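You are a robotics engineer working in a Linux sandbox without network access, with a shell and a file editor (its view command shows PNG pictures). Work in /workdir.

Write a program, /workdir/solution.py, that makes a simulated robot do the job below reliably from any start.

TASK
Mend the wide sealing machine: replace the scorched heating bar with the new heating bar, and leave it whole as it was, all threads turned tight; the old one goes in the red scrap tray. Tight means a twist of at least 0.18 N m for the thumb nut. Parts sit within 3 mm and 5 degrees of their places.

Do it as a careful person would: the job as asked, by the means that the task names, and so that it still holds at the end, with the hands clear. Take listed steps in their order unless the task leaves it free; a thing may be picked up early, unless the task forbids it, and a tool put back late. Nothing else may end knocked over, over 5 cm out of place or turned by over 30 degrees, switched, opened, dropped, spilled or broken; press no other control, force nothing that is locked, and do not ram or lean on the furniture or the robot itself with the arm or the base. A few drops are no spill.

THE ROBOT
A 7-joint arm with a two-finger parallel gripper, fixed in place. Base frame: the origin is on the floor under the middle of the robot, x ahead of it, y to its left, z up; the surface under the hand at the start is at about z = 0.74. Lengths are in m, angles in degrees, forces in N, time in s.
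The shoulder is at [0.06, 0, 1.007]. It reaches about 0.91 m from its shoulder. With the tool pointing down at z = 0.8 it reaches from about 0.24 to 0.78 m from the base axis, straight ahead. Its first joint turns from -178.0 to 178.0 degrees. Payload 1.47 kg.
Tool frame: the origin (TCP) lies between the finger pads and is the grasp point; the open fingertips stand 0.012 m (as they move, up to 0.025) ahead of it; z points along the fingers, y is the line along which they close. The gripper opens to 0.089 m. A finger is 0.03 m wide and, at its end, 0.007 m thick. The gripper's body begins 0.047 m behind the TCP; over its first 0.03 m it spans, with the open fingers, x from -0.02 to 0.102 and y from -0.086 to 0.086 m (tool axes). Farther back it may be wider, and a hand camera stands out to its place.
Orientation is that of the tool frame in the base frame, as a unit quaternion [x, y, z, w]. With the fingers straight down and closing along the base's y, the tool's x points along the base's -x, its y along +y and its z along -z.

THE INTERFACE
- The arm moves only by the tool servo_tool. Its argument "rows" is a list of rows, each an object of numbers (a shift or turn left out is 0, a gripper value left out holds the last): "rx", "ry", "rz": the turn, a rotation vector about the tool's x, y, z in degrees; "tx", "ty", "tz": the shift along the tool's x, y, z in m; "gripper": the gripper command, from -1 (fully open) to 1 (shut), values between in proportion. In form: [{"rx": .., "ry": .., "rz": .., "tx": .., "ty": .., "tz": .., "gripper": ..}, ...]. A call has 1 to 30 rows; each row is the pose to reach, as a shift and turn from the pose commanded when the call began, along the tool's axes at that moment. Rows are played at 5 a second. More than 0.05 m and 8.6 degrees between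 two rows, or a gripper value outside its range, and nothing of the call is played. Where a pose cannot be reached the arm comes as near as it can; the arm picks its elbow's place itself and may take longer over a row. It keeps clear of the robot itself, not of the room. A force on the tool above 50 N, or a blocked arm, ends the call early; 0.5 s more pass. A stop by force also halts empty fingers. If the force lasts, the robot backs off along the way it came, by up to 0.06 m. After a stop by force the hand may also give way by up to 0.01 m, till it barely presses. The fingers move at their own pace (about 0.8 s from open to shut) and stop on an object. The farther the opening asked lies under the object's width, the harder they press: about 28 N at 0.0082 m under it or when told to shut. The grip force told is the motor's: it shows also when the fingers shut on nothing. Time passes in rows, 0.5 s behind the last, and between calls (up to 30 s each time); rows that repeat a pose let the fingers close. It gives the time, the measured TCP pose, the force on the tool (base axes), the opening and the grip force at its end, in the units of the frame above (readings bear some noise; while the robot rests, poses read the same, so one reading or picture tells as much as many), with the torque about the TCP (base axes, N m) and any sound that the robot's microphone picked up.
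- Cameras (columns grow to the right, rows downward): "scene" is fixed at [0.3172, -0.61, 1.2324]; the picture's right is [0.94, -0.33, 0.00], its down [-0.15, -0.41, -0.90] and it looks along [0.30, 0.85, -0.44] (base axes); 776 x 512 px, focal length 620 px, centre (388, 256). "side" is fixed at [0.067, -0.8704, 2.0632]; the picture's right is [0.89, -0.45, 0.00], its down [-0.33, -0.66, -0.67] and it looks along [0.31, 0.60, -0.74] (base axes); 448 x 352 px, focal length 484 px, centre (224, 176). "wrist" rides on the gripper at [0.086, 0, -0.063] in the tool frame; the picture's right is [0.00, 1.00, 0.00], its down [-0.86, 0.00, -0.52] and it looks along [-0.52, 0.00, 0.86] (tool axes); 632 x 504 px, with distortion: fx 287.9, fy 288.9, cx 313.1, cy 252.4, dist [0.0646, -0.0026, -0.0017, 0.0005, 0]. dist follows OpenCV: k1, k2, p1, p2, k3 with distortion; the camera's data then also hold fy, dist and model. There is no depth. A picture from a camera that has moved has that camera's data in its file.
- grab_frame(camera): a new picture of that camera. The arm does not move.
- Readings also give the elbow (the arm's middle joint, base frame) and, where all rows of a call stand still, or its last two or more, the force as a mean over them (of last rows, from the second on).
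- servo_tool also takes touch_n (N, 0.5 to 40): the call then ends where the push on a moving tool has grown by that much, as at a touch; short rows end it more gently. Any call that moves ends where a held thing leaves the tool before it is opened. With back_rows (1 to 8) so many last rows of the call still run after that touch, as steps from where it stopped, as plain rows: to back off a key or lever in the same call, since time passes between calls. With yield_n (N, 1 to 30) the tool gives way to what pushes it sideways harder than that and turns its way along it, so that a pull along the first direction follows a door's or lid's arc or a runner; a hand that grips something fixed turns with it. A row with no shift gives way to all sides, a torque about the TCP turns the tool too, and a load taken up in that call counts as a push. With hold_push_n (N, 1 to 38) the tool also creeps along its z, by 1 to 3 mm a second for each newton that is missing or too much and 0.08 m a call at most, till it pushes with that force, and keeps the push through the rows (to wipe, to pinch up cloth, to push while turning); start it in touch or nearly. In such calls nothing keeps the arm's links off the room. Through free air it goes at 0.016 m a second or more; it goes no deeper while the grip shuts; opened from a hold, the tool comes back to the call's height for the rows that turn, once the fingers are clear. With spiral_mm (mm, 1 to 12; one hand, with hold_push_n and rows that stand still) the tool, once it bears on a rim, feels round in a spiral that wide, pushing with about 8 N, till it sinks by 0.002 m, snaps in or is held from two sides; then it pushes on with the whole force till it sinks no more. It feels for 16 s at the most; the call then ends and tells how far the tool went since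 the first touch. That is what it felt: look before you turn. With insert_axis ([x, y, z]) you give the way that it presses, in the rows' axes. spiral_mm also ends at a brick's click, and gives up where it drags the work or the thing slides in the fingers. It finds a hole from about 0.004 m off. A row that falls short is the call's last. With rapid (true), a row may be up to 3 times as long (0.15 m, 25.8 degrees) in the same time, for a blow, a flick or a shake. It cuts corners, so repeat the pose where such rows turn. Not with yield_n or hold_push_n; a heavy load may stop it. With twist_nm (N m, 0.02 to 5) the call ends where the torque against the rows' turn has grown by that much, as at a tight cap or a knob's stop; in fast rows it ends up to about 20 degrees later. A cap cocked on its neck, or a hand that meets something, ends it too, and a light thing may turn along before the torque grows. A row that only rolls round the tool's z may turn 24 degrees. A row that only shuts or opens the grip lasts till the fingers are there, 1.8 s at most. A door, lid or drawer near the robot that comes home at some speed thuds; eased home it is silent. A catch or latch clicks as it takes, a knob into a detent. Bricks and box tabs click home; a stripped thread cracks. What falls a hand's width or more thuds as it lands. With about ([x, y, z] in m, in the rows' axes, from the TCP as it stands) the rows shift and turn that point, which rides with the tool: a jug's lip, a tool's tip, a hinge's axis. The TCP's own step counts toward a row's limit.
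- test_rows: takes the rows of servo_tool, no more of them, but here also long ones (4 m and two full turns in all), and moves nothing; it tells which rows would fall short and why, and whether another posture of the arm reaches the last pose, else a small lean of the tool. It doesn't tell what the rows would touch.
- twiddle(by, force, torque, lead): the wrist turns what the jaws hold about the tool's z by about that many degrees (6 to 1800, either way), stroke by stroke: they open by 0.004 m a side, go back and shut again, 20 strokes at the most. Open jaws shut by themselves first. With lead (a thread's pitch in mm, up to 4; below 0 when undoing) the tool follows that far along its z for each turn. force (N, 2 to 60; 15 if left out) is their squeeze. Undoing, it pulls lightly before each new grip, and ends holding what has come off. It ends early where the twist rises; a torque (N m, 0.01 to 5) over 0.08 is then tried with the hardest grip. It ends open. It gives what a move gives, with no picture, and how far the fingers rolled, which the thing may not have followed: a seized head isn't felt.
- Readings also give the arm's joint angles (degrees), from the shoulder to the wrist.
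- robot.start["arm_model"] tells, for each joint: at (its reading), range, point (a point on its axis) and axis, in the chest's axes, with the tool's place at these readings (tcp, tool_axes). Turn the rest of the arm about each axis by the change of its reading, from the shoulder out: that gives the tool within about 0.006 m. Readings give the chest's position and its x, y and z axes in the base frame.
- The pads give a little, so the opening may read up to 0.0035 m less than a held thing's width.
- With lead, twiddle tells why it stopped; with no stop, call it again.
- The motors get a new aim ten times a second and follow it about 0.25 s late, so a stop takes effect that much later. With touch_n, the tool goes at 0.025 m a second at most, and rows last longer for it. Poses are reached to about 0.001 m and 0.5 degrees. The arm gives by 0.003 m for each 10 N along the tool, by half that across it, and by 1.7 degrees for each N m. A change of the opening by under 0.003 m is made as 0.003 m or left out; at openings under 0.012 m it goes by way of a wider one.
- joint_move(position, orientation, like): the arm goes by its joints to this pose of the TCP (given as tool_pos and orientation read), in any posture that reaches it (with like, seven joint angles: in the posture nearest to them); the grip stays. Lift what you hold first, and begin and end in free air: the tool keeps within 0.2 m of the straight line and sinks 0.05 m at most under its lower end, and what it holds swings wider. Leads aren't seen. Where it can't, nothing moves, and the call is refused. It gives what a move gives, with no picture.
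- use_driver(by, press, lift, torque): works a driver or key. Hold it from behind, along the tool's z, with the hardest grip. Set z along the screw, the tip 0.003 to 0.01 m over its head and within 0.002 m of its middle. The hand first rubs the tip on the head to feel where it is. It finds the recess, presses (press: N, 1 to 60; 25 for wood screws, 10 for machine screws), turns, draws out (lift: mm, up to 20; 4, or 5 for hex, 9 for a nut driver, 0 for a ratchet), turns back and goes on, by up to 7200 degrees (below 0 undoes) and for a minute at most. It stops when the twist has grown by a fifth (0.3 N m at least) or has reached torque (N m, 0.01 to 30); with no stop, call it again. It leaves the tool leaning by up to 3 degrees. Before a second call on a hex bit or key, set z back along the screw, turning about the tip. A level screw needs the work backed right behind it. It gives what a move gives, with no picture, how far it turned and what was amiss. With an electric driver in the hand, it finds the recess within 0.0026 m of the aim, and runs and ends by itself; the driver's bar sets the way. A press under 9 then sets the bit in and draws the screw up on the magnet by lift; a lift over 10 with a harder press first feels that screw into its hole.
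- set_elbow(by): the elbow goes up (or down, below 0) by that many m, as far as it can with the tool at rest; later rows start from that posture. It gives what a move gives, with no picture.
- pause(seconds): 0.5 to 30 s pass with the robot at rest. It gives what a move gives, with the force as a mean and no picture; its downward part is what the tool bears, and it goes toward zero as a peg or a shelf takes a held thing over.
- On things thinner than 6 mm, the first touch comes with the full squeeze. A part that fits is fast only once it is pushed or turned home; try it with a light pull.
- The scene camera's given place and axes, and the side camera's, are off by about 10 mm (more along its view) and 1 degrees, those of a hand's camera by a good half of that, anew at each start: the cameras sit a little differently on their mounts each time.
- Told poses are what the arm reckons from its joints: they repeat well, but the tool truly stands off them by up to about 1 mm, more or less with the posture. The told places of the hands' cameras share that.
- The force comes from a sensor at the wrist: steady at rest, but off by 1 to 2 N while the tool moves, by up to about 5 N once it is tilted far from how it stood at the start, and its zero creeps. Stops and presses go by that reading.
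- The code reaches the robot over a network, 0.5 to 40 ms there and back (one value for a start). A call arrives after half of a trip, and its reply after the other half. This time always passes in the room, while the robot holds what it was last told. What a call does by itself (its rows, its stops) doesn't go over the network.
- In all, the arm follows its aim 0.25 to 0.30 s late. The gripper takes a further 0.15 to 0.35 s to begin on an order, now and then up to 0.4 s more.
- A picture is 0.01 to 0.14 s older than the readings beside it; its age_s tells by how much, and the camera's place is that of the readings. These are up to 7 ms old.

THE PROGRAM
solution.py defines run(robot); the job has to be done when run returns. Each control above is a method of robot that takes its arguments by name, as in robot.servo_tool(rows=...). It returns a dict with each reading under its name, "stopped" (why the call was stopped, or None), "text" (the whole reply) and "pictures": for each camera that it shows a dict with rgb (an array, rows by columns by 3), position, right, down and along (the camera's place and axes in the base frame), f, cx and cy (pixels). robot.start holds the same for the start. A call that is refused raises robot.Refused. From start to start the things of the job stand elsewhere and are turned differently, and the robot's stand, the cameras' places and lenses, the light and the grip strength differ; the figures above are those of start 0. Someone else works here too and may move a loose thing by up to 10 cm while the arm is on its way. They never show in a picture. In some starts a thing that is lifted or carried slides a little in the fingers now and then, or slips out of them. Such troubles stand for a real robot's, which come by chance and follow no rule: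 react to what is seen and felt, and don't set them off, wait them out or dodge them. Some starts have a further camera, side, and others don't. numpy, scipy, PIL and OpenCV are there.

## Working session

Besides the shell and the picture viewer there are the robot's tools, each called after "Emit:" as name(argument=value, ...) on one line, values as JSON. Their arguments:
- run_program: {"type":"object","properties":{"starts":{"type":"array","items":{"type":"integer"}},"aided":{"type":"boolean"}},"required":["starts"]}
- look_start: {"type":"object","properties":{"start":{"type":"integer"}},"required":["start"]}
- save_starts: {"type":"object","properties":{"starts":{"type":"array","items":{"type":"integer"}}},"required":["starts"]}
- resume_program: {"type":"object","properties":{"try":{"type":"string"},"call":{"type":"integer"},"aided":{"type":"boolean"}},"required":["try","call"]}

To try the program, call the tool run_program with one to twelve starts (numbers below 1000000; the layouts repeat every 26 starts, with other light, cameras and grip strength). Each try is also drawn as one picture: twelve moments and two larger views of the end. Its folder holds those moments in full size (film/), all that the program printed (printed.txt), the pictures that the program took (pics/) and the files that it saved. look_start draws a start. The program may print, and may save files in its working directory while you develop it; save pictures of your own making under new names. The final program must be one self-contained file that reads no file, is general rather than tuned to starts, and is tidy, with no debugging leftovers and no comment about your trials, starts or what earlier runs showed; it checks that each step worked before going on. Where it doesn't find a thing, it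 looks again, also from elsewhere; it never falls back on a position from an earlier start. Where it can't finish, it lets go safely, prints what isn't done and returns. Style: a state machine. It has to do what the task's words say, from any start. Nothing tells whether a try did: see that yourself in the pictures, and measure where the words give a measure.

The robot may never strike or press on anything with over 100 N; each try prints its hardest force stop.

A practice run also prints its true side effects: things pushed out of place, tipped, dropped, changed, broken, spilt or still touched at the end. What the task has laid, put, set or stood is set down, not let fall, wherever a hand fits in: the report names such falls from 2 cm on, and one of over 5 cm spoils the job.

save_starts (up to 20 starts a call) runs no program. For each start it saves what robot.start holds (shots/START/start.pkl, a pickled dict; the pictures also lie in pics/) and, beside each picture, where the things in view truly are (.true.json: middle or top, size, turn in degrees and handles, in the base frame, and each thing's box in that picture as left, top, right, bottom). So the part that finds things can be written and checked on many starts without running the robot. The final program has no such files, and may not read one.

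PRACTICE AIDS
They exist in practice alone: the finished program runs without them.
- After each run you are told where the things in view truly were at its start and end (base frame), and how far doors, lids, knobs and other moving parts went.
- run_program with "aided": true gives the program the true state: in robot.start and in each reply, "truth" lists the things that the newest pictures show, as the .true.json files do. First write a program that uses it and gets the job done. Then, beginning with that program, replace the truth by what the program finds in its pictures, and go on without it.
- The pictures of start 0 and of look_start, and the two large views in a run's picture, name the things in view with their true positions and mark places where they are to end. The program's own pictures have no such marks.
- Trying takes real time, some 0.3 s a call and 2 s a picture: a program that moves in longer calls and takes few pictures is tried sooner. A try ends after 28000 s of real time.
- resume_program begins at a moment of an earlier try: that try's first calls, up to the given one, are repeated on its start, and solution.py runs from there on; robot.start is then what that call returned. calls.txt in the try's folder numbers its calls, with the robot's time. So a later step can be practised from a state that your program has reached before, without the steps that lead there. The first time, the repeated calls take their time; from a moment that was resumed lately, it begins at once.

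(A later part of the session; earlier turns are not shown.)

Emit:
run_program(starts=[234,235,236,237,238,239,240,241,242,243,244,245])

```text
start 234: the program ran to its end; ended at 740 s after 364 calls; force stops 0; side effects: none; picture: runs/034_start234/film.png
truly, at the start (base frame, m): new heating bar middle [0.53, -0.106, 0.746], turned -8.0 degrees; thumb nut middle [0.53, 0.198, 0.817], turned -90.0 degrees; thumb nut middle [0.53, -0.038, 0.817], turned -90.0 degrees; scorched heating bar middle [0.53, 0.08, 0.801], turned -90.0 degrees; scrap tray top [0.59, 0.35, 0.744], turned -90.0 degrees; soy cracker pack middle [0.479, -0.353, 0.767], turned -16.0 degrees; shrimp cracker pack middle [0.56, -0.353, 0.767], turned 95.0 degrees; bar rest middle [0.58, -0.195, 0.746], turned 0.0 degrees; soy cracker pack middle [0.479, -0.434, 0.767], turned -53.0 degrees; soy cracker pack middle [0.641, -0.353, 0.767], turned -154.0 degrees; seaweed cracker pack middle [0.56, -0.434, 0.767], turned 58.0 degrees; seaweed cracker pack middle [0.641, -0.434, 0.767], turned 169.0 degrees; seaweed cracker pack middle [0.479, -0.515, 0.767], turned -90.0 degrees; press bar middle [0.649, 0.08, 0.908], turned to 100.0 degrees (shut 0.0, open 100.0); soy cracker pack middle [0.56, -0.515, 0.767], turned 21.0 degrees; seaweed cracker pack middle [0.641, -0.515, 0.767], turned 132.0 degrees
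truly, at the end (base frame, m): new heating bar middle [0.531, 0.081, 0.801], turned -90.0 degrees; thumb nut middle [0.53, 0.198, 0.817], turned -71.0 degrees; thumb nut middle [0.53, -0.038, 0.817], turned 34.0 degrees; scorched heating bar middle [0.591, 0.352, 0.75], turned -179.0 degrees; scrap tray top [0.59, 0.35, 0.744], turned -90.0 degrees; press bar middle [0.649, 0.08, 0.908], turned to 100.0 degrees (shut 0.0, open 100.0); leaflet middle [0.861, 0.031, 0.873], turned -86.0 degrees; red scrap tray middle [0.59, 0.35, 0.754], turned -90.0 degrees; bar rest middle [0.58, -0.195, 0.746], turned 0.0 degrees
truly, parts that move: press bar turns from 0 (shut) to 100 (open) degrees: 100 at the start, 100 to 100 on the way, 100 at the end
park_nut: the held thing has left the fingers
Thumb nut 1 is tight at 0.39 N m.
Thumb nut 2 is tight at 0.38 N m.
Done: the old bar is in the scrap tray, the new one is in its place, and both nuts are tight.

start 235: the program ran to its end; ended at 709 s after 349 calls; force stops 0; side effects: none; picture: runs/034_start235/film.png
truly, at the start (base frame, m): new heating bar middle [0.598, -0.202, 0.758], turned -29.0 degrees; thumb nut middle [0.53, 0.198, 0.817], turned -90.0 degrees; thumb nut middle [0.53, -0.038, 0.817], turned -90.0 degrees; scorched heating bar middle [0.53, 0.08, 0.801], turned -90.0 degrees; scrap tray top [0.59, 0.35, 0.744], turned -90.0 degrees; press bar middle [0.649, 0.08, 0.908], turned to 100.0 degrees (shut 0.0, open 100.0); red scrap tray middle [0.59, 0.35, 0.754], turned -90.0 degrees
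truly, at the end (base frame, m): new heating bar middle [0.531, 0.081, 0.801], turned -90.0 degrees; thumb nut middle [0.53, 0.198, 0.817], turned -76.0 degrees; thumb nut middle [0.53, -0.038, 0.817], turned -1.0 degrees; scorched heating bar middle [0.591, 0.351, 0.75], turned -1.0 degrees; scrap tray top [0.59, 0.35, 0.744], turned -90.0 degrees; press bar middle [0.649, 0.08, 0.908], turned to 100.0 degrees (shut 0.0, open 100.0); leaflet middle [0.849, 0.007, 0.873], turned -93.0 degrees; red scrap tray middle [0.59, 0.35, 0.754], turned -90.0 degrees; bar rest middle [0.58, -0.195, 0.746], turned 0.0 degrees
truly, parts that move: press bar turns from 0 (shut) to 100 (open) degrees: 100 at the start, 100 to 100 on the way, 100 at the end
start_nut: the nut has slid in the fingers
Thumb nut 1 is tight at 0.34 N m.
Thumb nut 2 is tight at 0.38 N m.
Done: the old bar is in the scrap tray, the new one is in its place, and both nuts are tight.

start 236: the program ran to its end; ended at 678 s after 327 calls; force stops 0; side effects: none; picture: runs/034_start236/film.png
truly, at the start (base frame, m): new heating bar middle [0.553, -0.216, 0.755], turned -148.0 degrees; thumb nut middle [0.53, 0.148, 0.817], turned -90.0 degrees; thumb nut middle [0.53, -0.088, 0.817], turned -90.0 degrees; scorched heating bar middle [0.53, 0.03, 0.801], turned -90.0 degrees; scrap tray top [0.59, 0.3, 0.744], turned -90.0 degrees; soy cracker pack middle [0.479, -0.403, 0.767], turned -16.0 degrees; shrimp cracker pack middle [0.56, -0.403, 0.767], turned 95.0 degrees; bar rest middle [0.58, -0.244, 0.746], turned 0.0 degrees; soy cracker pack middle [0.479, -0.484, 0.767], turned -53.0 degrees; soy cracker pack middle [0.641, -0.403, 0.767], turned -154.0 degrees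; seaweed cracker pack middle [0.56, -0.484, 0.767], turned 58.0 degrees; press bar middle [0.649, 0.03, 0.908], turned to 100.0 degrees (shut 0.0, open 100.0); seaweed cracker pack middle [0.641, -0.484, 0.767], turned 169.0 degrees; seaweed cracker pack middle [0.479, -0.565, 0.767], turned -90.0 degrees; soy cracker pack middle [0.56, -0.565, 0.767], turned 21.0 degrees
truly, at the end (base frame, m): new heating bar middle [0.53, 0.031, 0.801], turned -90.0 degrees; thumb nut middle [0.53, 0.148, 0.817], turned -81.0 degrees; thumb nut middle [0.53, -0.088, 0.817], turned -72.0 degrees; scorched heating bar middle [0.591, 0.301, 0.75], turned 1.0 degrees; scrap tray top [0.59, 0.3, 0.744], turned -90.0 degrees; press bar middle [0.649, 0.03, 0.908], turned to 100.0 degrees (shut 0.0, open 100.0); leaflet middle [0.881, -0.019, 0.873], turned -91.0 degrees; red scrap tray middle [0.59, 0.3, 0.754], turned -90.0 degrees; bar rest middle [0.58, -0.244, 0.746], turned 0.0 degrees
truly, parts that move: press bar turns from 0 (shut) to 100 (open) degrees: 100 at the start, 100 to 100 on the way, 100 at the end
Thumb nut 1 is tight at 0.40 N m.
Thumb nut 2 is tight at 0.33 N m.
Done: the old bar is in the scrap tray, the new one is in its place, and both nuts are tight.

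start 237: the program ran to its end; ended at 655 s after 313 calls; force stops 0; side effects: none; picture: runs/034_start237/film.png
truly, at the start (base frame, m): new heating bar middle [0.496, -0.249, 0.758], turned 160.0 degrees; thumb nut middle [0.53, 0.148, 0.817], turned -90.0 degrees; thumb nut middle [0.53, -0.088, 0.817], turned -90.0 degrees; scorched heating bar middle [0.53, 0.03, 0.801], turned -90.0 degrees; scrap tray top [0.59, 0.3, 0.744], turned -90.0 degrees; press bar middle [0.649, 0.03, 0.908], turned to 100.0 degrees (shut 0.0, open 100.0); bar rest middle [0.58, -0.242, 0.746], turned 0.0 degrees
truly, at the end (base frame, m): new heating bar middle [0.531, 0.03, 0.801], turned -90.0 degrees; thumb nut middle [0.53, 0.148, 0.817], turned -63.0 degrees; thumb nut middle [0.53, -0.088, 0.817], turned -68.0 degrees; scorched heating bar middle [0.591, 0.301, 0.75], turned -1.0 degrees; scrap tray top [0.59, 0.3, 0.744], turned -90.0 degrees; press bar middle [0.649, 0.03, 0.908], turned to 100.0 degrees (shut 0.0, open 100.0); leaflet middle [0.778, -0.036, 0.873], turned -90.0 degrees; red scrap tray middle [0.59, 0.3, 0.754], turned -90.0 degrees; bar rest middle [0.58, -0.242, 0.746], turned 0.0 degrees
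truly, parts that move: press bar turns from 0 (shut) to 100 (open) degrees: 100 at the start, 100 to 100 on the way, 100 at the end
Thumb nut 1 is tight at 0.39 N m.
Thumb nut 2 is tight at 0.38 N m.
Done: the old bar is in the scrap tray, the new one is in its place, and both nuts are tight.

start 238: the program ran to its end; ended at 657 s after 327 calls; force stops 0; side effects: none; picture: runs/034_start238/film.png
truly, at the start (base frame, m): new heating bar middle [0.675, -0.254, 0.753], turned -21.0 degrees; thumb nut middle [0.63, 0.098, 0.817], turned -90.0 degrees; thumb nut middle [0.63, -0.138, 0.817], turned -90.0 degrees; scorched heating bar middle [0.63, -0.02, 0.801], turned -90.0 degrees; scrap tray top [0.69, 0.25, 0.744], turned -90.0 degrees; red scrap tray middle [0.69, 0.25, 0.754], turned -90.0 degrees; press bar middle [0.749, -0.02, 0.908], turned to 100.0 degrees (shut 0.0, open 100.0)
truly, at the end (base frame, m): new heating bar middle [0.63, -0.02, 0.801], turned -90.0 degrees; thumb nut middle [0.63, 0.098, 0.817], turned -73.0 degrees; thumb nut middle [0.63, -0.138, 0.817], turned -80.0 degrees; scorched heating bar middle [0.69, 0.251, 0.75], turned -1.0 degrees; scrap tray top [0.69, 0.25, 0.744], turned -90.0 degrees; press bar middle [0.749, -0.02, 0.908], turned to 100.0 degrees (shut 0.0, open 100.0); leaflet middle [0.975, 0.011, 0.873], turned -91.0 degrees; red scrap tray middle [0.69, 0.25, 0.754], turned -90.0 degrees; bar rest middle [0.68, -0.295, 0.746], turned 0.0 degrees
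truly, parts that move: press bar turns from 0 (shut) to 100 (open) degrees: 100 at the start, 100 to 100 on the way, 100 at the end
Thumb nut 1 is tight at 0.39 N m.
Thumb nut 2 is tight at 0.42 N m.
Done: the old bar is in the scrap tray, the new one is in its place, and both nuts are tight.

start 239: the program ran to its end; ended at 700 s after 338 calls; force stops 0; side effects: none; picture: runs/034_start239/film.png
truly, at the start (base frame, m): new heating bar middle [0.671, -0.014, 0.746], turned -6.0 degrees; thumb nut middle [0.63, 0.298, 0.817], turned -90.0 degrees; thumb nut middle [0.63, 0.062, 0.817], turned -90.0 degrees; scorched heating bar middle [0.63, 0.18, 0.801], turned -90.0 degrees; scrap tray top [0.69, 0.45, 0.744], turned -90.0 degrees; soy cracker pack middle [0.579, -0.253, 0.767], turned -16.0 degrees; press bar middle [0.749, 0.18, 0.908], turned to 100.0 degrees (shut 0.0, open 100.0)
truly, at the end (base frame, m): new heating bar middle [0.631, 0.18, 0.801], turned -90.0 degrees; thumb nut middle [0.63, 0.298, 0.817], turned -76.0 degrees; thumb nut middle [0.63, 0.062, 0.817], turned -82.0 degrees; scorched heating bar middle [0.69, 0.451, 0.75], turned 0.0 degrees; scrap tray top [0.69, 0.45, 0.744], turned -90.0 degrees; press bar middle [0.749, 0.18, 0.908], turned to 100.0 degrees (shut 0.0, open 100.0); leaflet middle [0.968, 0.273, 0.873], turned -89.0 degrees; red scrap tray middle [0.69, 0.45, 0.754], turned -90.0 degrees; bar rest middle [0.68, -0.095, 0.746], turned 0.0 degrees
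truly, parts that move: press bar turns from 0 (shut) to 100 (open) degrees: 100 at the start, 100 to 100 on the way, 100 at the end
Thumb nut 1 is tight at 0.40 N m.
Thumb nut 2 is tight at 0.32 N m.
Done: the old bar is in the scrap tray, the new one is in its place, and both nuts are tight.

start 240: the program ran to its end; ended at 701 s after 333 calls; force stops 0; side effects: none; picture: runs/034_start240/film.png
truly, at the start (base frame, m): new heating bar middle [0.61, -0.149, 0.75], turned -134.0 degrees; thumb nut middle [0.53, 0.198, 0.817], turned -90.0 degrees; thumb nut middle [0.53, -0.038, 0.817], turned -90.0 degrees; scorched heating bar middle [0.53, 0.08, 0.801], turned -90.0 degrees; scrap tray top [0.59, 0.35, 0.744], turned -90.0 degrees; soy cracker pack middle [0.479, -0.353, 0.767], turned -16.0 degrees; bar rest middle [0.579, -0.194, 0.746], turned 0.0 degrees; shrimp cracker pack middle [0.56, -0.353, 0.767], turned 95.0 degrees; press bar middle [0.649, 0.08, 0.908], turned to 100.0 degrees (shut 0.0, open 100.0); soy cracker pack middle [0.479, -0.434, 0.767], turned -53.0 degrees; soy cracker pack middle [0.641, -0.353, 0.767], turned -154.0 degrees; seaweed cracker pack middle [0.56, -0.434, 0.767], turned 58.0 degrees
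truly, at the end (base frame, m): new heating bar middle [0.53, 0.08, 0.801], turned -90.0 degrees; thumb nut middle [0.53, 0.198, 0.817], turned -76.0 degrees; thumb nut middle [0.53, -0.038, 0.817], turned -4.0 degrees; scorched heating bar middle [0.591, 0.351, 0.75], turned -1.0 degrees; scrap tray top [0.59, 0.35, 0.744], turned -90.0 degrees; press bar middle [0.649, 0.08, 0.908], turned to 100.0 degrees (shut 0.0, open 100.0); leaflet middle [0.863, 0.019, 0.873], turned -91.0 degrees; red scrap tray middle [0.59, 0.35, 0.754], turned -90.0 degrees; bar rest middle [0.579, -0.194, 0.746], turned 0.0 degrees
truly, parts that move: press bar turns from 0 (shut) to 100 (open) degrees: 100 at the start, 100 to 100 on the way, 100 at the end
Thumb nut 1 is tight at 0.38 N m.
Thumb nut 2 is tight at 0.33 N m.
Done: the old bar is in the scrap tray, the new one is in its place, and both nuts are tight.

start 241: the program ran to its end; ended at 935 s after 466 calls; force stops 0; side effects: none; picture: runs/034_start241/film.png
truly, at the start (base frame, m): new heating bar middle [0.722, -0.069, 0.756], turned 166.0 degrees; thumb nut middle [0.63, 0.298, 0.817], turned -90.0 degrees; thumb nut middle [0.63, 0.062, 0.817], turned -90.0 degrees; scorched heating bar middle [0.63, 0.18, 0.801], turned -90.0 degrees; scrap tray top [0.69, 0.45, 0.744], turned -90.0 degrees; soy cracker pack middle [0.579, -0.253, 0.767], turned -16.0 degrees; soy cracker pack middle [0.579, -0.334, 0.767], turned -53.0 degrees; shrimp cracker pack middle [0.66, -0.253, 0.767], turned 95.0 degrees; bar rest middle [0.68, -0.095, 0.746], turned 0.0 degrees; seaweed cracker pack middle [0.66, -0.334, 0.767], turned 58.0 degrees; seaweed cracker pack middle [0.579, -0.415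, 0.767], turned -90.0 degrees; soy cracker pack middle [0.741, -0.253, 0.767], turned -154.0 degrees; soy cracker pack middle [0.66, -0.415, 0.767], turned 21.0 degrees; seaweed cracker pack middle [0.741, -0.334, 0.767], turned 169.0 degrees
truly, at the end (base frame, m): new heating bar middle [0.63, 0.18, 0.801], turned 90.0 degrees; thumb nut middle [0.63, 0.298, 0.817], turned 35.0 degrees; thumb nut middle [0.63, 0.062, 0.817], turned -81.0 degrees; scorched heating bar middle [0.688, 0.445, 0.75], turned 1.0 degrees; scrap tray top [0.69, 0.45, 0.744], turned -90.0 degrees; press bar middle [0.749, 0.18, 0.908], turned to 100.0 degrees (shut 0.0, open 100.0); leaflet middle [0.969, 0.18, 0.873], turned -90.0 degrees; red scrap tray middle [0.69, 0.45, 0.754], turned -90.0 degrees; bar rest middle [0.68, -0.095, 0.746], turned 0.0 degrees
truly, parts that move: press bar turns from 0 (shut) to 100 (open) degrees: 100 at the start, 100 to 100 on the way, 100 at the end
scrap_old_bar: the held thing has left the fingers
lower_new_bar: the new bar isn't home
Thumb nut 1 is tight at 0.37 N m.
take_nut: a thumb nut has gone from its place
Thumb nut 2 is tight at 0.33 N m.
Done: the old bar is in the scrap tray, the new one is in its place, and both nuts are tight.

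start 242: the program ran to its end; ended at 700 s after 332 calls; force stops 0; side effects: none; picture: runs/034_start242/film.png
truly, at the start (base frame, m): new heating bar middle [0.677, -0.078, 0.758], turned 7.0 degrees; thumb nut middle [0.63, 0.298, 0.817], turned -90.0 degrees; thumb nut middle [0.63, 0.062, 0.817], turned -90.0 degrees; scorched heating bar middle [0.63, 0.18, 0.801], turned -90.0 degrees; scrap tray top [0.69, 0.45, 0.744], turned -90.0 degrees
truly, at the end (base frame, m): new heating bar middle [0.631, 0.18, 0.801], turned 90.0 degrees; thumb nut middle [0.63, 0.298, 0.817], turned -72.0 degrees; thumb nut middle [0.63, 0.062, 0.817], turned -82.0 degrees; scorched heating bar middle [0.69, 0.452, 0.75], turned -179.0 degrees; scrap tray top [0.69, 0.45, 0.744], turned -90.0 degrees; press bar middle [0.749, 0.18, 0.908], turned to 100.0 degrees (shut 0.0, open 100.0); leaflet middle [0.978, 0.204, 0.873], turned -91.0 degrees; red scrap tray middle [0.69, 0.45, 0.754], turned -90.0 degrees; bar rest middle [0.68, -0.095, 0.746], turned 0.0 degrees
truly, parts that move: press bar turns from 0 (shut) to 100 (open) degrees: 100 at the start, 100 to 100 on the way, 100 at the end
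Thumb nut 1 is tight at 0.36 N m.
Thumb nut 2 is tight at 0.39 N m.
Done: the old bar is in the scrap tray, the new one is in its place, and both nuts are tight.

start 243: the program ran to its end; ended at 719 s after 349 calls; force stops 0; side effects: none; picture: runs/034_start243/film.png
truly, at the start (base frame, m): new heating bar middle [0.651, -0.202, 0.751], turned -41.0 degrees; thumb nut middle [0.58, 0.198, 0.817], turned -90.0 degrees; thumb nut middle [0.58, -0.038, 0.817], turned -90.0 degrees; scorched heating bar middle [0.58, 0.08, 0.801], turned -90.0 degrees; scrap tray top [0.64, 0.35, 0.744], turned -90.0 degrees
truly, at the end (base frame, m): new heating bar middle [0.58, 0.081, 0.801], turned -90.0 degrees; thumb nut middle [0.58, 0.198, 0.817], turned -133.0 degrees; thumb nut middle [0.58, -0.038, 0.817], turned -15.0 degrees; scorched heating bar middle [0.641, 0.352, 0.75], turned 1.0 degrees; scrap tray top [0.64, 0.35, 0.744], turned -90.0 degrees; press bar middle [0.699, 0.08, 0.908], turned to 100.0 degrees (shut 0.0, open 100.0); leaflet middle [0.916, 0.028, 0.873], turned -89.0 degrees; red scrap tray middle [0.64, 0.35, 0.754], turned -90.0 degrees; bar rest middle [0.63, -0.195, 0.746], turned 0.0 degrees
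truly, parts that move: press bar turns from 0 (shut) to 100 (open) degrees: 100 at the start, 100 to 100 on the way, 100 at the end
take_bar: the held thing has left the fingers
Thumb nut 1 is tight at 0.39 N m.
Thumb nut 2 is tight at 0.34 N m.
Done: the old bar is in the scrap tray, the new one is in its place, and both nuts are tight.

start 244: the program ran to its end; ended at 688 s after 329 calls; force stops 0; side effects: none; picture: runs/034_start244/film.png
truly, at the start (base frame, m): new heating bar middle [0.628, -0.299, 0.746], turned -180.0 degrees; thumb nut middle [0.53, 0.148, 0.817], turned -90.0 degrees; thumb nut middle [0.53, -0.088, 0.817], turned -90.0 degrees; scorched heating bar middle [0.53, 0.03, 0.801], turned -90.0 degrees; scrap tray top [0.59, 0.3, 0.744], turned -90.0 degrees; red scrap tray middle [0.59, 0.3, 0.754], turned -90.0 degrees; press bar middle [0.649, 0.03, 0.908], turned to 100.0 degrees (shut 0.0, open 100.0)
truly, at the end (base frame, m): new heating bar middle [0.53, 0.03, 0.801], turned -90.0 degrees; thumb nut middle [0.53, 0.148, 0.817], turned -69.0 degrees; thumb nut middle [0.53, -0.088, 0.817], turned -75.0 degrees; scorched heating bar middle [0.59, 0.301, 0.75], turned 1.0 degrees; scrap tray top [0.59, 0.3, 0.744], turned -90.0 degrees; press bar middle [0.649, 0.03, 0.908], turned to 100.0 degrees (shut 0.0, open 100.0); leaflet middle [0.805, 0.004, 0.873], turned -88.0 degrees; red scrap tray middle [0.59, 0.3, 0.754], turned -90.0 degrees; bar rest middle [0.58, -0.245, 0.746], turned 0.0 degrees
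truly, parts that move: press bar turns from 0 (shut) to 100 (open) degrees: 100 at the start, 100 to 100 on the way, 100 at the end
Thumb nut 1 is tight at 0.38 N m.
Thumb nut 2 is tight at 0.32 N m.
Done: the old bar is in the scrap tray, the new one is in its place, and both nuts are tight.

start 245: the program ran to its end; ended at 707 s after 353 calls; force stops 0; side effects: none; picture: runs/034_start245/film.png
truly, at the start (base frame, m): new heating bar middle [0.594, -0.279, 0.755], turned -162.0 degrees; thumb nut middle [0.58, 0.098, 0.817], turned -90.0 degrees; thumb nut middle [0.58, -0.138, 0.817], turned -90.0 degrees; scorched heating bar middle [0.58, -0.02, 0.801], turned -90.0 degrees; scrap tray top [0.64, 0.25, 0.744], turned -90.0 degrees; press bar middle [0.699, -0.02, 0.908], turned to 100.0 degrees (shut 0.0, open 100.0); red scrap tray middle [0.64, 0.25, 0.754], turned -90.0 degrees
truly, at the end (base frame, m): new heating bar middle [0.58, -0.02, 0.801], turned -90.0 degrees; thumb nut middle [0.58, 0.098, 0.817], turned -78.0 degrees; thumb nut middle [0.58, -0.138, 0.817], turned 166.0 degrees; scorched heating bar middle [0.641, 0.251, 0.75], turned 1.0 degrees; scrap tray top [0.64, 0.25, 0.744], turned -90.0 degrees; press bar middle [0.699, -0.02, 0.908], turned to 100.0 degrees (shut 0.0, open 100.0); leaflet middle [0.893, -0.043, 0.873], turned -99.0 degrees; red scrap tray middle [0.64, 0.25, 0.754], turned -90.0 degrees; bar rest middle [0.63, -0.295, 0.746], turned 0.0 degrees
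truly, parts that move: press bar turns from 0 (shut) to 100 (open) degrees: 100 at the start, 100 to 100 on the way, 100 at the end
park_nut: the held thing has left the fingers
Thumb nut 1 is tight at 0.32 N m.
Thumb nut 2 is tight at 0.35 N m.
Done: the old bar is in the scrap tray, the new one is in its place, and both nuts are tight.
```

View /workdir/runs/034_start241/film.png

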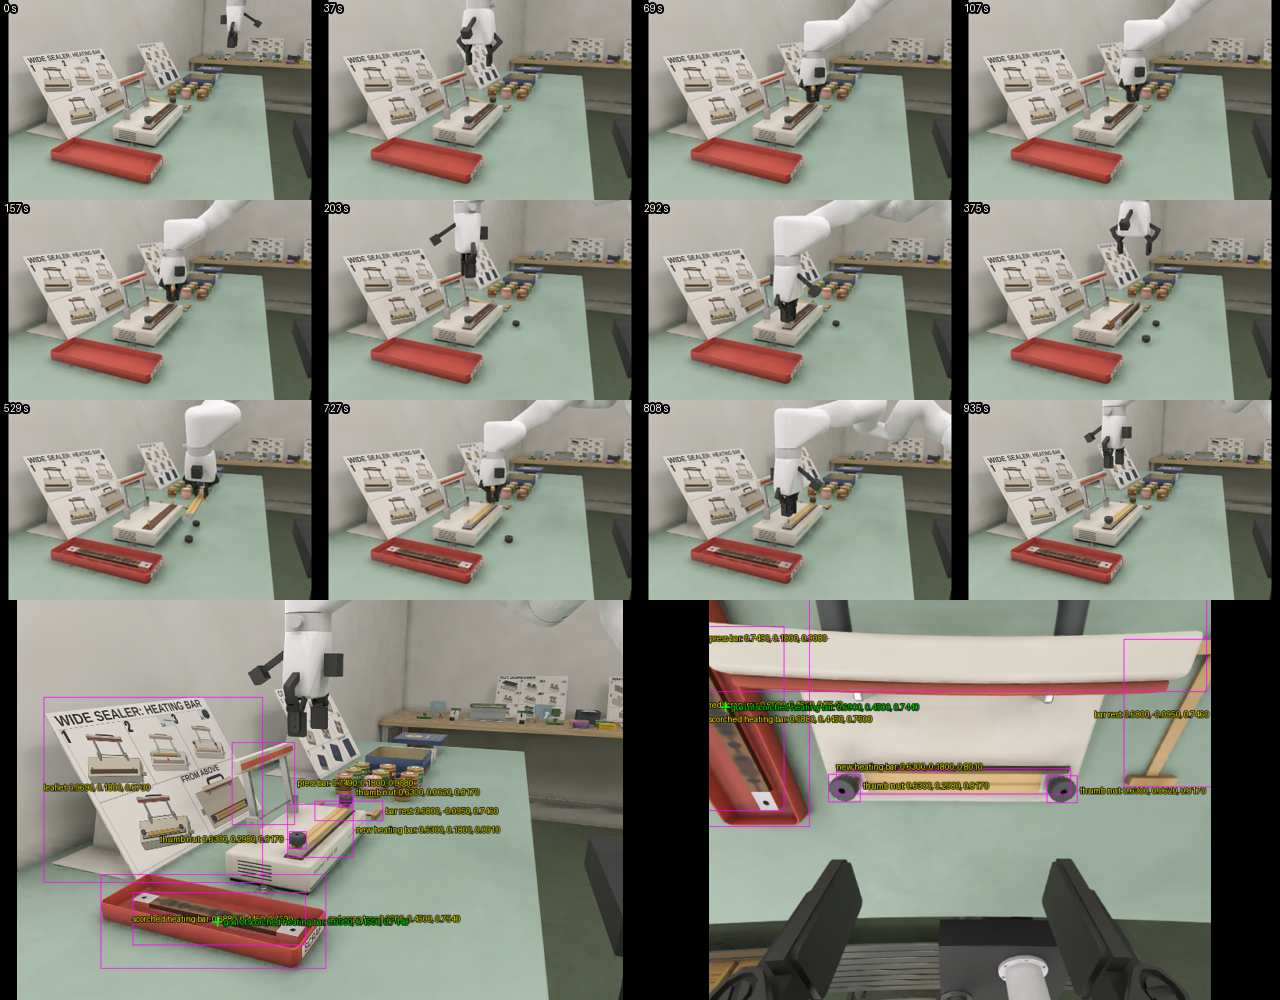

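Emit:
run_program(starts=[246,247,248,249,250,251,252,253,254,255,256,257])

```text
start 246: the program ran to its end; ended at 720 s after 363 calls; force stops 0; side effects: none; picture: runs/035_start246/film.png
truly, at the start (base frame, m): new heating bar middle [0.586, -0.179, 0.753], turned -143.0 degrees; thumb nut middle [0.53, 0.148, 0.817], turned -90.0 degrees; thumb nut middle [0.53, -0.088, 0.817], turned -90.0 degrees; scorched heating bar middle [0.53, 0.03, 0.801], turned -90.0 degrees; scrap tray top [0.59, 0.3, 0.744], turned -90.0 degrees; press bar middle [0.649, 0.03, 0.908], turned to 100.0 degrees (shut 0.0, open 100.0); bar rest middle [0.58, -0.245, 0.746], turned 0.0 degrees; soy cracker pack middle [0.479, -0.403, 0.767], turned -16.0 degrees; leaflet middle [0.836, -0.017, 0.873], turned -85.0 degrees
truly, at the end (base frame, m): new heating bar middle [0.53, 0.031, 0.801], turned -90.0 degrees; thumb nut middle [0.53, 0.148, 0.817], turned -56.0 degrees; thumb nut middle [0.53, -0.088, 0.817], turned -166.0 degrees; scorched heating bar middle [0.591, 0.302, 0.75], turned -1.0 degrees; scrap tray top [0.59, 0.3, 0.744], turned -90.0 degrees; press bar middle [0.649, 0.03, 0.908], turned to 100.0 degrees (shut 0.0, open 100.0); leaflet middle [0.836, -0.017, 0.873], turned -85.0 degrees; red scrap tray middle [0.59, 0.3, 0.754], turned -90.0 degrees; bar rest middle [0.58, -0.245, 0.746], turned 0.0 degrees
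truly, parts that move: press bar turns from 0 (shut) to 100 (open) degrees: 100 at the start, 100 to 100 on the way, 100 at the end
take_nut: a thumb nut has gone from its place
Thumb nut 1 is tight at 0.40 N m.
Thumb nut 2 is tight at 0.33 N m.
Done: the old bar is in the scrap tray, the new one is in its place, and both nuts are tight.

start 247: the program ran to its end; ended at 741 s after 370 calls; force stops 0; side effects: none; picture: runs/035_start247/film.png
truly, at the start (base frame, m): new heating bar middle [0.553, -0.064, 0.746], turned -169.0 degrees; thumb nut middle [0.58, 0.248, 0.817], turned -90.0 degrees; thumb nut middle [0.58, 0.012, 0.817], turned -90.0 degrees; scorched heating bar middle [0.58, 0.13, 0.801], turned -90.0 degrees; scrap tray top [0.64, 0.4, 0.744], turned -90.0 degrees; press bar middle [0.699, 0.13, 0.908], turned to 100.0 degrees (shut 0.0, open 100.0); red scrap tray middle [0.64, 0.4, 0.754], turned -90.0 degrees; bar rest middle [0.63, -0.145, 0.746], turned 0.0 degrees
truly, at the end (base frame, m): new heating bar middle [0.579, 0.13, 0.801], turned -90.0 degrees; thumb nut middle [0.58, 0.248, 0.817], turned -81.0 degrees; thumb nut middle [0.58, 0.012, 0.817], turned -117.0 degrees; scorched heating bar middle [0.641, 0.402, 0.75], turned -1.0 degrees; scrap tray top [0.64, 0.4, 0.744], turned -90.0 degrees; press bar middle [0.699, 0.13, 0.908], turned to 100.0 degrees (shut 0.0, open 100.0); leaflet middle [0.9, 0.074, 0.873], turned -88.0 degrees; red scrap tray middle [0.64, 0.4, 0.754], turned -90.0 degrees; bar rest middle [0.63, -0.145, 0.746], turned 0.0 degrees
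truly, parts that move: press bar turns from 0 (shut) to 100 (open) degrees: 100 at the start, 100 to 100 on the way, 100 at the end
start_nut: the nut has slid in the fingers
start_nut: the nut has slid in the fingers
Thumb nut 1 is tight at 0.34 N m.
Thumb nut 2 is tight at 0.43 N m.
Done: the old bar is in the scrap tray, the new one is in its place, and both nuts are tight.

start 248: the program ran to its end; ended at 695 s after 345 calls; force stops 0; side effects: none; picture: runs/035_start248/film.png
truly, at the start (base frame, m): new heating bar middle [0.548, -0.251, 0.758], turned -15.0 degrees; thumb nut middle [0.53, 0.148, 0.817], turned -90.0 degrees; thumb nut middle [0.53, -0.088, 0.817], turned -90.0 degrees; scorched heating bar middle [0.53, 0.03, 0.801], turned -90.0 degrees; scrap tray top [0.59, 0.3, 0.744], turned -90.0 degrees; press bar middle [0.649, 0.03, 0.908], turned to 100.0 degrees (shut 0.0, open 100.0); bar rest middle [0.571, -0.256, 0.746], turned 12.0 degrees; leaflet middle [0.831, -0.042, 0.873], turned -99.0 degrees; shrimp cracker pack middle [0.56, -0.403, 0.767], turned 95.0 degrees; soy cracker pack middle [0.479, -0.403, 0.767], turned -16.0 degrees; soy cracker pack middle [0.641, -0.403, 0.767], turned -154.0 degrees
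truly, at the end (base frame, m): new heating bar middle [0.531, 0.031, 0.801], turned -90.0 degrees; thumb nut middle [0.53, 0.148, 0.817], turned -81.0 degrees; thumb nut middle [0.53, -0.088, 0.817], turned -76.0 degrees; scorched heating bar middle [0.59, 0.302, 0.75], turned 1.0 degrees; scrap tray top [0.59, 0.3, 0.744], turned -90.0 degrees; press bar middle [0.649, 0.03, 0.908], turned to 100.0 degrees (shut 0.0, open 100.0); leaflet middle [0.831, -0.042, 0.873], turned -99.0 degrees; red scrap tray middle [0.59, 0.3, 0.754], turned -90.0 degrees; bar rest middle [0.57, -0.256, 0.746], turned 12.0 degrees
truly, parts that move: press bar turns from 0 (shut) to 100 (open) degrees: 100 at the start, 100 to 100 on the way, 100 at the end
take_bar: the held thing has left the fingers
Thumb nut 1 is tight at 0.34 N m.
Thumb nut 2 is tight at 0.33 N m.
Done: the old bar is in the scrap tray, the new one is in its place, and both nuts are tight.

start 249: the program ran to its end; ended at 686 s after 336 calls; force stops 0; side effects: none; picture: runs/035_start249/film.png
truly, at the start (base frame, m): new heating bar middle [0.437, -0.082, 0.746], turned -1.0 degrees; thumb nut middle [0.53, 0.248, 0.817], turned -90.0 degrees; thumb nut middle [0.53, 0.012, 0.817], turned -90.0 degrees; scorched heating bar middle [0.53, 0.13, 0.801], turned -90.0 degrees; scrap tray top [0.59, 0.4, 0.744], turned -90.0 degrees; press bar middle [0.649, 0.13, 0.908], turned to 100.0 degrees (shut 0.0, open 100.0)
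truly, at the end (base frame, m): new heating bar middle [0.53, 0.13, 0.801], turned -90.0 degrees; thumb nut middle [0.53, 0.248, 0.817], turned -78.0 degrees; thumb nut middle [0.53, 0.012, 0.817], turned -111.0 degrees; scorched heating bar middle [0.59, 0.402, 0.75], turned 1.0 degrees; scrap tray top [0.59, 0.4, 0.744], turned -90.0 degrees; press bar middle [0.649, 0.13, 0.908], turned to 100.0 degrees (shut 0.0, open 100.0); leaflet middle [0.866, 0.073, 0.873], turned -89.0 degrees; red scrap tray middle [0.59, 0.4, 0.754], turned -90.0 degrees; bar rest middle [0.58, -0.145, 0.746], turned 0.0 degrees
truly, parts that move: press bar turns from 0 (shut) to 100 (open) degrees: 100 at the start, 100 to 100 on the way, 100 at the end
Thumb nut 1 is tight at 0.34 N m.
Thumb nut 2 is tight at 0.44 N m.
Done: the old bar is in the scrap tray, the new one is in its place, and both nuts are tight.

start 250: the program ran to its end; ended at 683 s after 326 calls; force stops 0; side effects: none; picture: runs/035_start250/film.png
truly, at the start (base frame, m): new heating bar middle [0.538, -0.283, 0.746], turned -176.0 degrees; thumb nut middle [0.53, 0.198, 0.817], turned -90.0 degrees; thumb nut middle [0.53, -0.038, 0.817], turned -90.0 degrees; scorched heating bar middle [0.53, 0.08, 0.801], turned -90.0 degrees; scrap tray top [0.59, 0.35, 0.744], turned -90.0 degrees; press bar middle [0.649, 0.08, 0.908], turned to 100.0 degrees (shut 0.0, open 100.0); bar rest middle [0.58, -0.195, 0.746], turned 0.0 degrees; soy cracker pack middle [0.479, -0.353, 0.767], turned -16.0 degrees; shrimp cracker pack middle [0.56, -0.353, 0.767], turned 95.0 degrees
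truly, at the end (base frame, m): new heating bar middle [0.53, 0.08, 0.801], turned -90.0 degrees; thumb nut middle [0.53, 0.198, 0.817], turned -69.0 degrees; thumb nut middle [0.53, -0.038, 0.817], turned -5.0 degrees; scorched heating bar middle [0.59, 0.352, 0.75], turned 1.0 degrees; scrap tray top [0.59, 0.35, 0.744], turned -90.0 degrees; press bar middle [0.649, 0.08, 0.908], turned to 100.0 degrees (shut 0.0, open 100.0); leaflet middle [0.864, 0.056, 0.873], turned -90.0 degrees; red scrap tray middle [0.59, 0.35, 0.754], turned -90.0 degrees; bar rest middle [0.58, -0.195, 0.746], turned 0.0 degrees
truly, parts that move: press bar turns from 0 (shut) to 100 (open) degrees: 100 at the start, 100 to 100 on the way, 100 at the end
Thumb nut 1 is tight at 0.50 N m.
Thumb nut 2 is tight at 0.33 N m.
Done: the old bar is in the scrap tray, the new one is in its place, and both nuts are tight.

start 251: the program ran to its end; ended at 716 s after 347 calls; force stops 0; side effects: none; picture: runs/035_start251/film.png
truly, at the start (base frame, m): new heating bar middle [0.63, -0.112, 0.752], turned -134.0 degrees; thumb nut middle [0.53, 0.248, 0.817], turned -90.0 degrees; thumb nut middle [0.53, 0.012, 0.817], turned -90.0 degrees; scorched heating bar middle [0.53, 0.13, 0.801], turned -90.0 degrees; scrap tray top [0.59, 0.4, 0.744], turned -90.0 degrees; press bar middle [0.649, 0.13, 0.908], turned to 100.0 degrees (shut 0.0, open 100.0); bar rest middle [0.611, -0.157, 0.746], turned 26.0 degrees; soy cracker pack middle [0.479, -0.303, 0.767], turned -16.0 degrees; shrimp cracker pack middle [0.56, -0.303, 0.767], turned 95.0 degrees; soy cracker pack middle [0.641, -0.303, 0.767], turned -154.0 degrees
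truly, at the end (base frame, m): new heating bar middle [0.53, 0.13, 0.801], turned -90.0 degrees; thumb nut middle [0.53, 0.248, 0.817], turned -73.0 degrees; thumb nut middle [0.53, 0.012, 0.817], turned -108.0 degrees; scorched heating bar middle [0.59, 0.402, 0.75], turned 1.0 degrees; scrap tray top [0.59, 0.4, 0.744], turned -90.0 degrees; press bar middle [0.649, 0.13, 0.908], turned to 100.0 degrees (shut 0.0, open 100.0); leaflet middle [0.873, 0.142, 0.873], turned -92.0 degrees; red scrap tray middle [0.59, 0.4, 0.754], turned -90.0 degrees; bar rest middle [0.611, -0.157, 0.746], turned 26.0 degrees
truly, parts that move: press bar turns from 0 (shut) to 100 (open) degrees: 100 at the start, 100 to 100 on the way, 100 at the end
start_nut: the nut has slid in the fingers
Thumb nut 1 is tight at 0.35 N m.
Thumb nut 2 is tight at 0.34 N m.
Done: the old bar is in the scrap tray, the new one is in its place, and both nuts are tight.

start 252: the program ran to its end; ended at 759 s after 371 calls; force stops 0; side effects: none; picture: runs/035_start252/film.png
truly, at the start (base frame, m): new heating bar middle [0.649, -0.332, 0.746], turned -176.0 degrees; thumb nut middle [0.53, 0.148, 0.817], turned -90.0 degrees; thumb nut middle [0.53, -0.088, 0.817], turned -90.0 degrees; scorched heating bar middle [0.53, 0.03, 0.801], turned -90.0 degrees; scrap tray top [0.59, 0.3, 0.744], turned -90.0 degrees; press bar middle [0.649, 0.03, 0.908], turned to 100.0 degrees (shut 0.0, open 100.0); red scrap tray middle [0.59, 0.3, 0.754], turned -90.0 degrees; leaflet middle [0.785, -0.003, 0.873], turned -91.0 degrees
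truly, at the end (base frame, m): new heating bar middle [0.531, 0.03, 0.801], turned -90.0 degrees; thumb nut middle [0.53, 0.148, 0.817], turned -77.0 degrees; thumb nut middle [0.53, -0.088, 0.817], turned -70.0 degrees; scorched heating bar middle [0.59, 0.301, 0.75], turned -1.0 degrees; scrap tray top [0.59, 0.3, 0.744], turned -90.0 degrees; press bar middle [0.649, 0.03, 0.908], turned to 100.0 degrees (shut 0.0, open 100.0); leaflet middle [0.785, -0.003, 0.873], turned -91.0 degrees; red scrap tray middle [0.59, 0.3, 0.754], turned -90.0 degrees; bar rest middle [0.58, -0.245, 0.746], turned 0.0 degrees
truly, parts that move: press bar turns from 0 (shut) to 100 (open) degrees: 100 at the start, 100 to 100 on the way, 100 at the end
lower_new_bar: the new bar isn't home
Thumb nut 1 is tight at 0.34 N m.
Thumb nut 2 is tight at 0.33 N m.
Done: the old bar is in the scrap tray, the new one is in its place, and both nuts are tight.

start 253: the program ran to its end; ended at 681 s after 328 calls; force stops 0; side effects: none; picture: runs/035_start253/film.png
truly, at the start (base frame, m): new heating bar middle [0.605, -0.067, 0.746], turned 6.0 degrees; thumb nut middle [0.53, 0.248, 0.817], turned -90.0 degrees; thumb nut middle [0.53, 0.012, 0.817], turned -90.0 degrees; scorched heating bar middle [0.53, 0.13, 0.801], turned -90.0 degrees; scrap tray top [0.59, 0.4, 0.744], turned -90.0 degrees; soy cracker pack middle [0.479, -0.303, 0.767], turned -16.0 degrees; shrimp cracker pack middle [0.56, -0.303, 0.767], turned 95.0 degrees; bar rest middle [0.58, -0.145, 0.746], turned 0.0 degrees; soy cracker pack middle [0.479, -0.384, 0.767], turned -53.0 degrees; seaweed cracker pack middle [0.56, -0.384, 0.767], turned 58.0 degrees; soy cracker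 pack middle [0.641, -0.303, 0.767], turned -154.0 degrees; seaweed cracker pack middle [0.479, -0.465, 0.767], turned -90.0 degrees; seaweed cracker pack middle [0.641, -0.384, 0.767], turned 169.0 degrees; press bar middle [0.649, 0.13, 0.908], turned to 100.0 degrees (shut 0.0, open 100.0); soy cracker pack middle [0.56, -0.465, 0.767], turned 21.0 degrees
truly, at the end (base frame, m): new heating bar middle [0.531, 0.13, 0.801], turned 90.0 degrees; thumb nut middle [0.53, 0.248, 0.817], turned -70.0 degrees; thumb nut middle [0.53, 0.012, 0.817], turned -102.0 degrees; scorched heating bar middle [0.59, 0.401, 0.75], turned -1.0 degrees; scrap tray top [0.59, 0.4, 0.744], turned -90.0 degrees; press bar middle [0.649, 0.13, 0.908], turned to 100.0 degrees (shut 0.0, open 100.0); leaflet middle [0.875, 0.137, 0.873], turned -91.0 degrees; red scrap tray middle [0.59, 0.4, 0.754], turned -90.0 degrees; bar rest middle [0.58, -0.145, 0.746], turned 0.0 degrees
truly, parts that move: press bar turns from 0 (shut) to 100 (open) degrees: 100 at the start, 100 to 100 on the way, 100 at the end
Thumb nut 1 is tight at 0.33 N m.
Thumb nut 2 is tight at 0.35 N m.
Done: the old bar is in the scrap tray, the new one is in its place, and both nuts are tight.

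start 254: the program ran to its end; ended at 741 s after 359 calls; force stops 0; side effects: none; picture: runs/035_start254/film.png
truly, at the start (base frame, m): new heating bar middle [0.694, -0.28, 0.746], turned -177.0 degrees; thumb nut middle [0.63, 0.198, 0.817], turned -90.0 degrees; thumb nut middle [0.63, -0.038, 0.817], turned -90.0 degrees; scorched heating bar middle [0.63, 0.08, 0.801], turned -90.0 degrees; scrap tray top [0.69, 0.35, 0.744], turned -90.0 degrees; soy cracker pack middle [0.579, -0.353, 0.767], turned -16.0 degrees; soy cracker pack middle [0.579, -0.434, 0.767], turned -53.0 degrees; shrimp cracker pack middle [0.66, -0.353, 0.767], turned 95.0 degrees; seaweed cracker pack middle [0.579, -0.515, 0.767], turned -90.0 degrees
truly, at the end (base frame, m): new heating bar middle [0.63, 0.081, 0.801], turned -90.0 degrees; thumb nut middle [0.63, 0.198, 0.817], turned -23.0 degrees; thumb nut middle [0.63, -0.038, 0.817], turned -15.0 degrees; scorched heating bar middle [0.69, 0.352, 0.75], turned -1.0 degrees; scrap tray top [0.69, 0.35, 0.744], turned -90.0 degrees; press bar middle [0.749, 0.08, 0.908], turned to 100.0 degrees (shut 0.0, open 100.0); leaflet middle [0.927, 0.027, 0.873], turned -81.0 degrees; red scrap tray middle [0.69, 0.35, 0.754], turned -90.0 degrees; bar rest middle [0.68, -0.195, 0.746], turned 0.0 degrees
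truly, parts that move: press bar turns from 0 (shut) to 100 (open) degrees: 100 at the start, 100 to 100 on the way, 100 at the end
Thumb nut 1 is tight at 0.44 N m.
take_nut: a thumb nut has gone from its place
Thumb nut 2 is tight at 0.36 N m.
Done: the old bar is in the scrap tray, the new one is in its place, and both nuts are tight.

start 255: the program ran to its end; ended at 794 s after 401 calls; force stops 0; side effects: none; picture: runs/035_start255/film.png
truly, at the start (base frame, m): new heating bar middle [0.473, -0.244, 0.758], turned 151.0 degrees; thumb nut middle [0.53, 0.098, 0.817], turned -90.0 degrees; thumb nut middle [0.53, -0.138, 0.817], turned -90.0 degrees; scorched heating bar middle [0.53, -0.02, 0.801], turned -90.0 degrees; scrap tray top [0.59, 0.25, 0.744], turned -90.0 degrees; press bar middle [0.649, -0.02, 0.908], turned to 100.0 degrees (shut 0.0, open 100.0); red scrap tray middle [0.59, 0.25, 0.754], turned -90.0 degrees; leaflet middle [0.828, -0.053, 0.873], turned -95.0 degrees; bar rest middle [0.54, -0.292, 0.746], turned -23.0 degrees
truly, at the end (base frame, m): new heating bar middle [0.53, -0.02, 0.801], turned 90.0 degrees; thumb nut middle [0.53, 0.098, 0.817], turned -153.0 degrees; thumb nut middle [0.53, -0.138, 0.817], turned 52.0 degrees; scorched heating bar middle [0.59, 0.251, 0.75], turned 1.0 degrees; scrap tray top [0.59, 0.25, 0.744], turned -90.0 degrees; press bar middle [0.649, -0.02, 0.908], turned to 100.0 degrees (shut 0.0, open 100.0); leaflet middle [0.828, -0.053, 0.873], turned -95.0 degrees; red scrap tray middle [0.59, 0.25, 0.754], turned -90.0 degrees; bar rest middle [0.54, -0.292, 0.746], turned -23.0 degrees
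truly, parts that move: press bar turns from 0 (shut) to 100 (open) degrees: 100 at the start, 100 to 100 on the way, 100 at the end
park_nut: the held thing has left the fingers
start_nut: the held thing has left the fingers
Thumb nut 1 is tight at 0.35 N m.
take_nut: a thumb nut has gone from its place
Thumb nut 2 is tight at 0.41 N m.
Done: the old bar is in the scrap tray, the new one is in its place, and both nuts are tight.

start 256: the program ran to its end; ended at 677 s after 325 calls; force stops 0; side effects: none; picture: runs/035_start256/film.png
truly, at the start (base frame, m): new heating bar middle [0.383, -0.174, 0.746], turned 118.0 degrees; thumb nut middle [0.53, 0.148, 0.817], turned -90.0 degrees; thumb nut middle [0.53, -0.088, 0.817], turned -90.0 degrees; scorched heating bar middle [0.53, 0.03, 0.801], turned -90.0 degrees; scrap tray top [0.59, 0.3, 0.744], turned -90.0 degrees; soy cracker pack middle [0.479, -0.403, 0.767], turned -16.0 degrees; bar rest middle [0.58, -0.245, 0.746], turned 0.0 degrees; shrimp cracker pack middle [0.56, -0.403, 0.767], turned 95.0 degrees; soy cracker pack middle [0.479, -0.484, 0.767], turned -53.0 degrees
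truly, at the end (base frame, m): new heating bar middle [0.531, 0.031, 0.801], turned 90.0 degrees; thumb nut middle [0.53, 0.148, 0.817], turned -70.0 degrees; thumb nut middle [0.53, -0.088, 0.817], turned -69.0 degrees; scorched heating bar middle [0.591, 0.301, 0.75], turned -1.0 degrees; scrap tray top [0.59, 0.3, 0.744], turned -90.0 degrees; press bar middle [0.649, 0.03, 0.908], turned to 100.0 degrees (shut 0.0, open 100.0); leaflet middle [0.871, 0.064, 0.873], turned -89.0 degrees; red scrap tray middle [0.59, 0.3, 0.754], turned -90.0 degrees; bar rest middle [0.58, -0.245, 0.746], turned 0.0 degrees
truly, parts that move: press bar turns from 0 (shut) to 100 (open) degrees: 100 at the start, 100 to 100 on the way, 100 at the end
Thumb nut 1 is tight at 0.33 N m.
Thumb nut 2 is tight at 0.33 N m.
Done: the old bar is in the scrap tray, the new one is in its place, and both nuts are tight.

start 257: the program ran to its end; ended at 703 s after 333 calls; force stops 0; side effects: none; picture: runs/035_start257/film.png
truly, at the start (base frame, m): new heating bar middle [0.544, -0.14, 0.758], turned 6.0 degrees; thumb nut middle [0.63, 0.298, 0.817], turned -90.0 degrees; thumb nut middle [0.63, 0.062, 0.817], turned -90.0 degrees; scorched heating bar middle [0.63, 0.18, 0.801], turned -90.0 degrees; scrap tray top [0.69, 0.45, 0.744], turned -90.0 degrees; soy cracker pack middle [0.579, -0.253, 0.767], turned -16.0 degrees; soy cracker pack middle [0.579, -0.334, 0.767], turned -53.0 degrees; bar rest middle [0.62, -0.143, 0.746], turned -18.0 degrees; shrimp cracker pack middle [0.66, -0.253, 0.767], turned 95.0 degrees; seaweed cracker pack middle [0.579, -0.415, 0.767], turned -90.0 degrees; seaweed cracker pack middle [0.66, -0.334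, 0.767], turned 58.0 degrees; soy cracker pack middle [0.66, -0.415, 0.767], turned 21.0 degrees; soy cracker pack middle [0.741, -0.253, 0.767], turned -154.0 degrees; seaweed cracker pack middle [0.741, -0.334, 0.767], turned 169.0 degrees
truly, at the end (base frame, m): new heating bar middle [0.63, 0.18, 0.801], turned 90.0 degrees; thumb nut middle [0.63, 0.298, 0.817], turned -69.0 degrees; thumb nut middle [0.63, 0.062, 0.817], turned -74.0 degrees; scorched heating bar middle [0.688, 0.452, 0.75], turned 1.0 degrees; scrap tray top [0.69, 0.45, 0.744], turned -90.0 degrees; press bar middle [0.749, 0.18, 0.908], turned to 100.0 degrees (shut 0.0, open 100.0); leaflet middle [0.892, 0.11, 0.873], turned -95.0 degrees; red scrap tray middle [0.69, 0.45, 0.754], turned -90.0 degrees; bar rest middle [0.621, -0.143, 0.746], turned -17.0 degrees
truly, parts that move: press bar turns from 0 (shut) to 100 (open) degrees: 100 at the start, 100 to 100 on the way, 100 at the end
Thumb nut 1 is tight at 0.35 N m.
Thumb nut 2 is tight at 0.32 N m.
Done: the old bar is in the scrap tray, the new one is in its place, and both nuts are tight.
```

Emit:
run_program(starts=[258,259])

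```text
start 258: the program ran to its end; ended at 673 s after 328 calls; force stops 0; side effects: none; picture: runs/036_start258/film.png
truly, at the start (base frame, m): new heating bar middle [0.666, -0.226, 0.746], turned 2.0 degrees; thumb nut middle [0.63, 0.098, 0.817], turned -90.0 degrees; thumb nut middle [0.63, -0.138, 0.817], turned -90.0 degrees; scorched heating bar middle [0.63, -0.02, 0.801], turned -90.0 degrees; scrap tray top [0.69, 0.25, 0.744], turned -90.0 degrees; soy cracker pack middle [0.579, -0.453, 0.767], turned -16.0 degrees; bar rest middle [0.68, -0.295, 0.746], turned 0.0 degrees; press bar middle [0.749, -0.02, 0.908], turned to 100.0 degrees (shut 0.0, open 100.0); shrimp cracker pack middle [0.66, -0.453, 0.767], turned 95.0 degrees
truly, at the end (base frame, m): new heating bar middle [0.63, -0.02, 0.801], turned 90.0 degrees; thumb nut middle [0.63, 0.098, 0.817], turned -75.0 degrees; thumb nut middle [0.63, -0.138, 0.817], turned -74.0 degrees; scorched heating bar middle [0.689, 0.251, 0.75], turned 1.0 degrees; scrap tray top [0.69, 0.25, 0.744], turned -90.0 degrees; press bar middle [0.749, -0.02, 0.908], turned to 100.0 degrees (shut 0.0, open 100.0); red scrap tray middle [0.69, 0.25, 0.754], turned -90.0 degrees; bar rest middle [0.68, -0.295, 0.746], turned 0.0 degrees; leaflet middle [0.978, 0.098, 0.873], turned -89.0 degrees
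truly, parts that move: press bar turns from 0 (shut) to 100 (open) degrees: 100 at the start, 100 to 100 on the way, 100 at the end
Thumb nut 1 is tight at 0.35 N m.
Thumb nut 2 is tight at 0.40 N m.
Done: the old bar is in the scrap tray, the new one is in its place, and both nuts are tight.

start 259: the program ran to its end; ended at 711 s after 355 calls; force stops 0; side effects: none; picture: runs/036_start259/film.png
truly, at the start (base frame, m): new heating bar middle [0.602, -0.171, 0.758], turned -166.0 degrees; thumb nut middle [0.63, 0.198, 0.817], turned -90.0 degrees; thumb nut middle [0.63, -0.038, 0.817], turned -90.0 degrees; scorched heating bar middle [0.63, 0.08, 0.801], turned -90.0 degrees; scrap tray top [0.69, 0.35, 0.744], turned -90.0 degrees
truly, at the end (base frame, m): new heating bar middle [0.631, 0.081, 0.801], turned -90.0 degrees; thumb nut middle [0.63, 0.198, 0.817], turned -73.0 degrees; thumb nut middle [0.63, -0.038, 0.817], turned -19.0 degrees; scorched heating bar middle [0.691, 0.351, 0.75], turned -1.0 degrees; scrap tray top [0.69, 0.35, 0.744], turned -90.0 degrees; press bar middle [0.749, 0.08, 0.908], turned to 100.0 degrees (shut 0.0, open 100.0); leaflet middle [0.9, 0.008, 0.873], turned -87.0 degrees; red scrap tray middle [0.69, 0.35, 0.754], turned -90.0 degrees; bar rest middle [0.68, -0.195, 0.746], turned 0.0 degrees
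truly, parts that move: press bar turns from 0 (shut) to 100 (open) degrees: 100 at the start, 100 to 100 on the way, 100 at the end
start_nut: the nut has slid in the fingers
Thumb nut 1 is tight at 0.35 N m.
Thumb nut 2 is tight at 0.33 N m.
Done: the old bar is in the scrap tray, the new one is in its place, and both nuts are tight.
```

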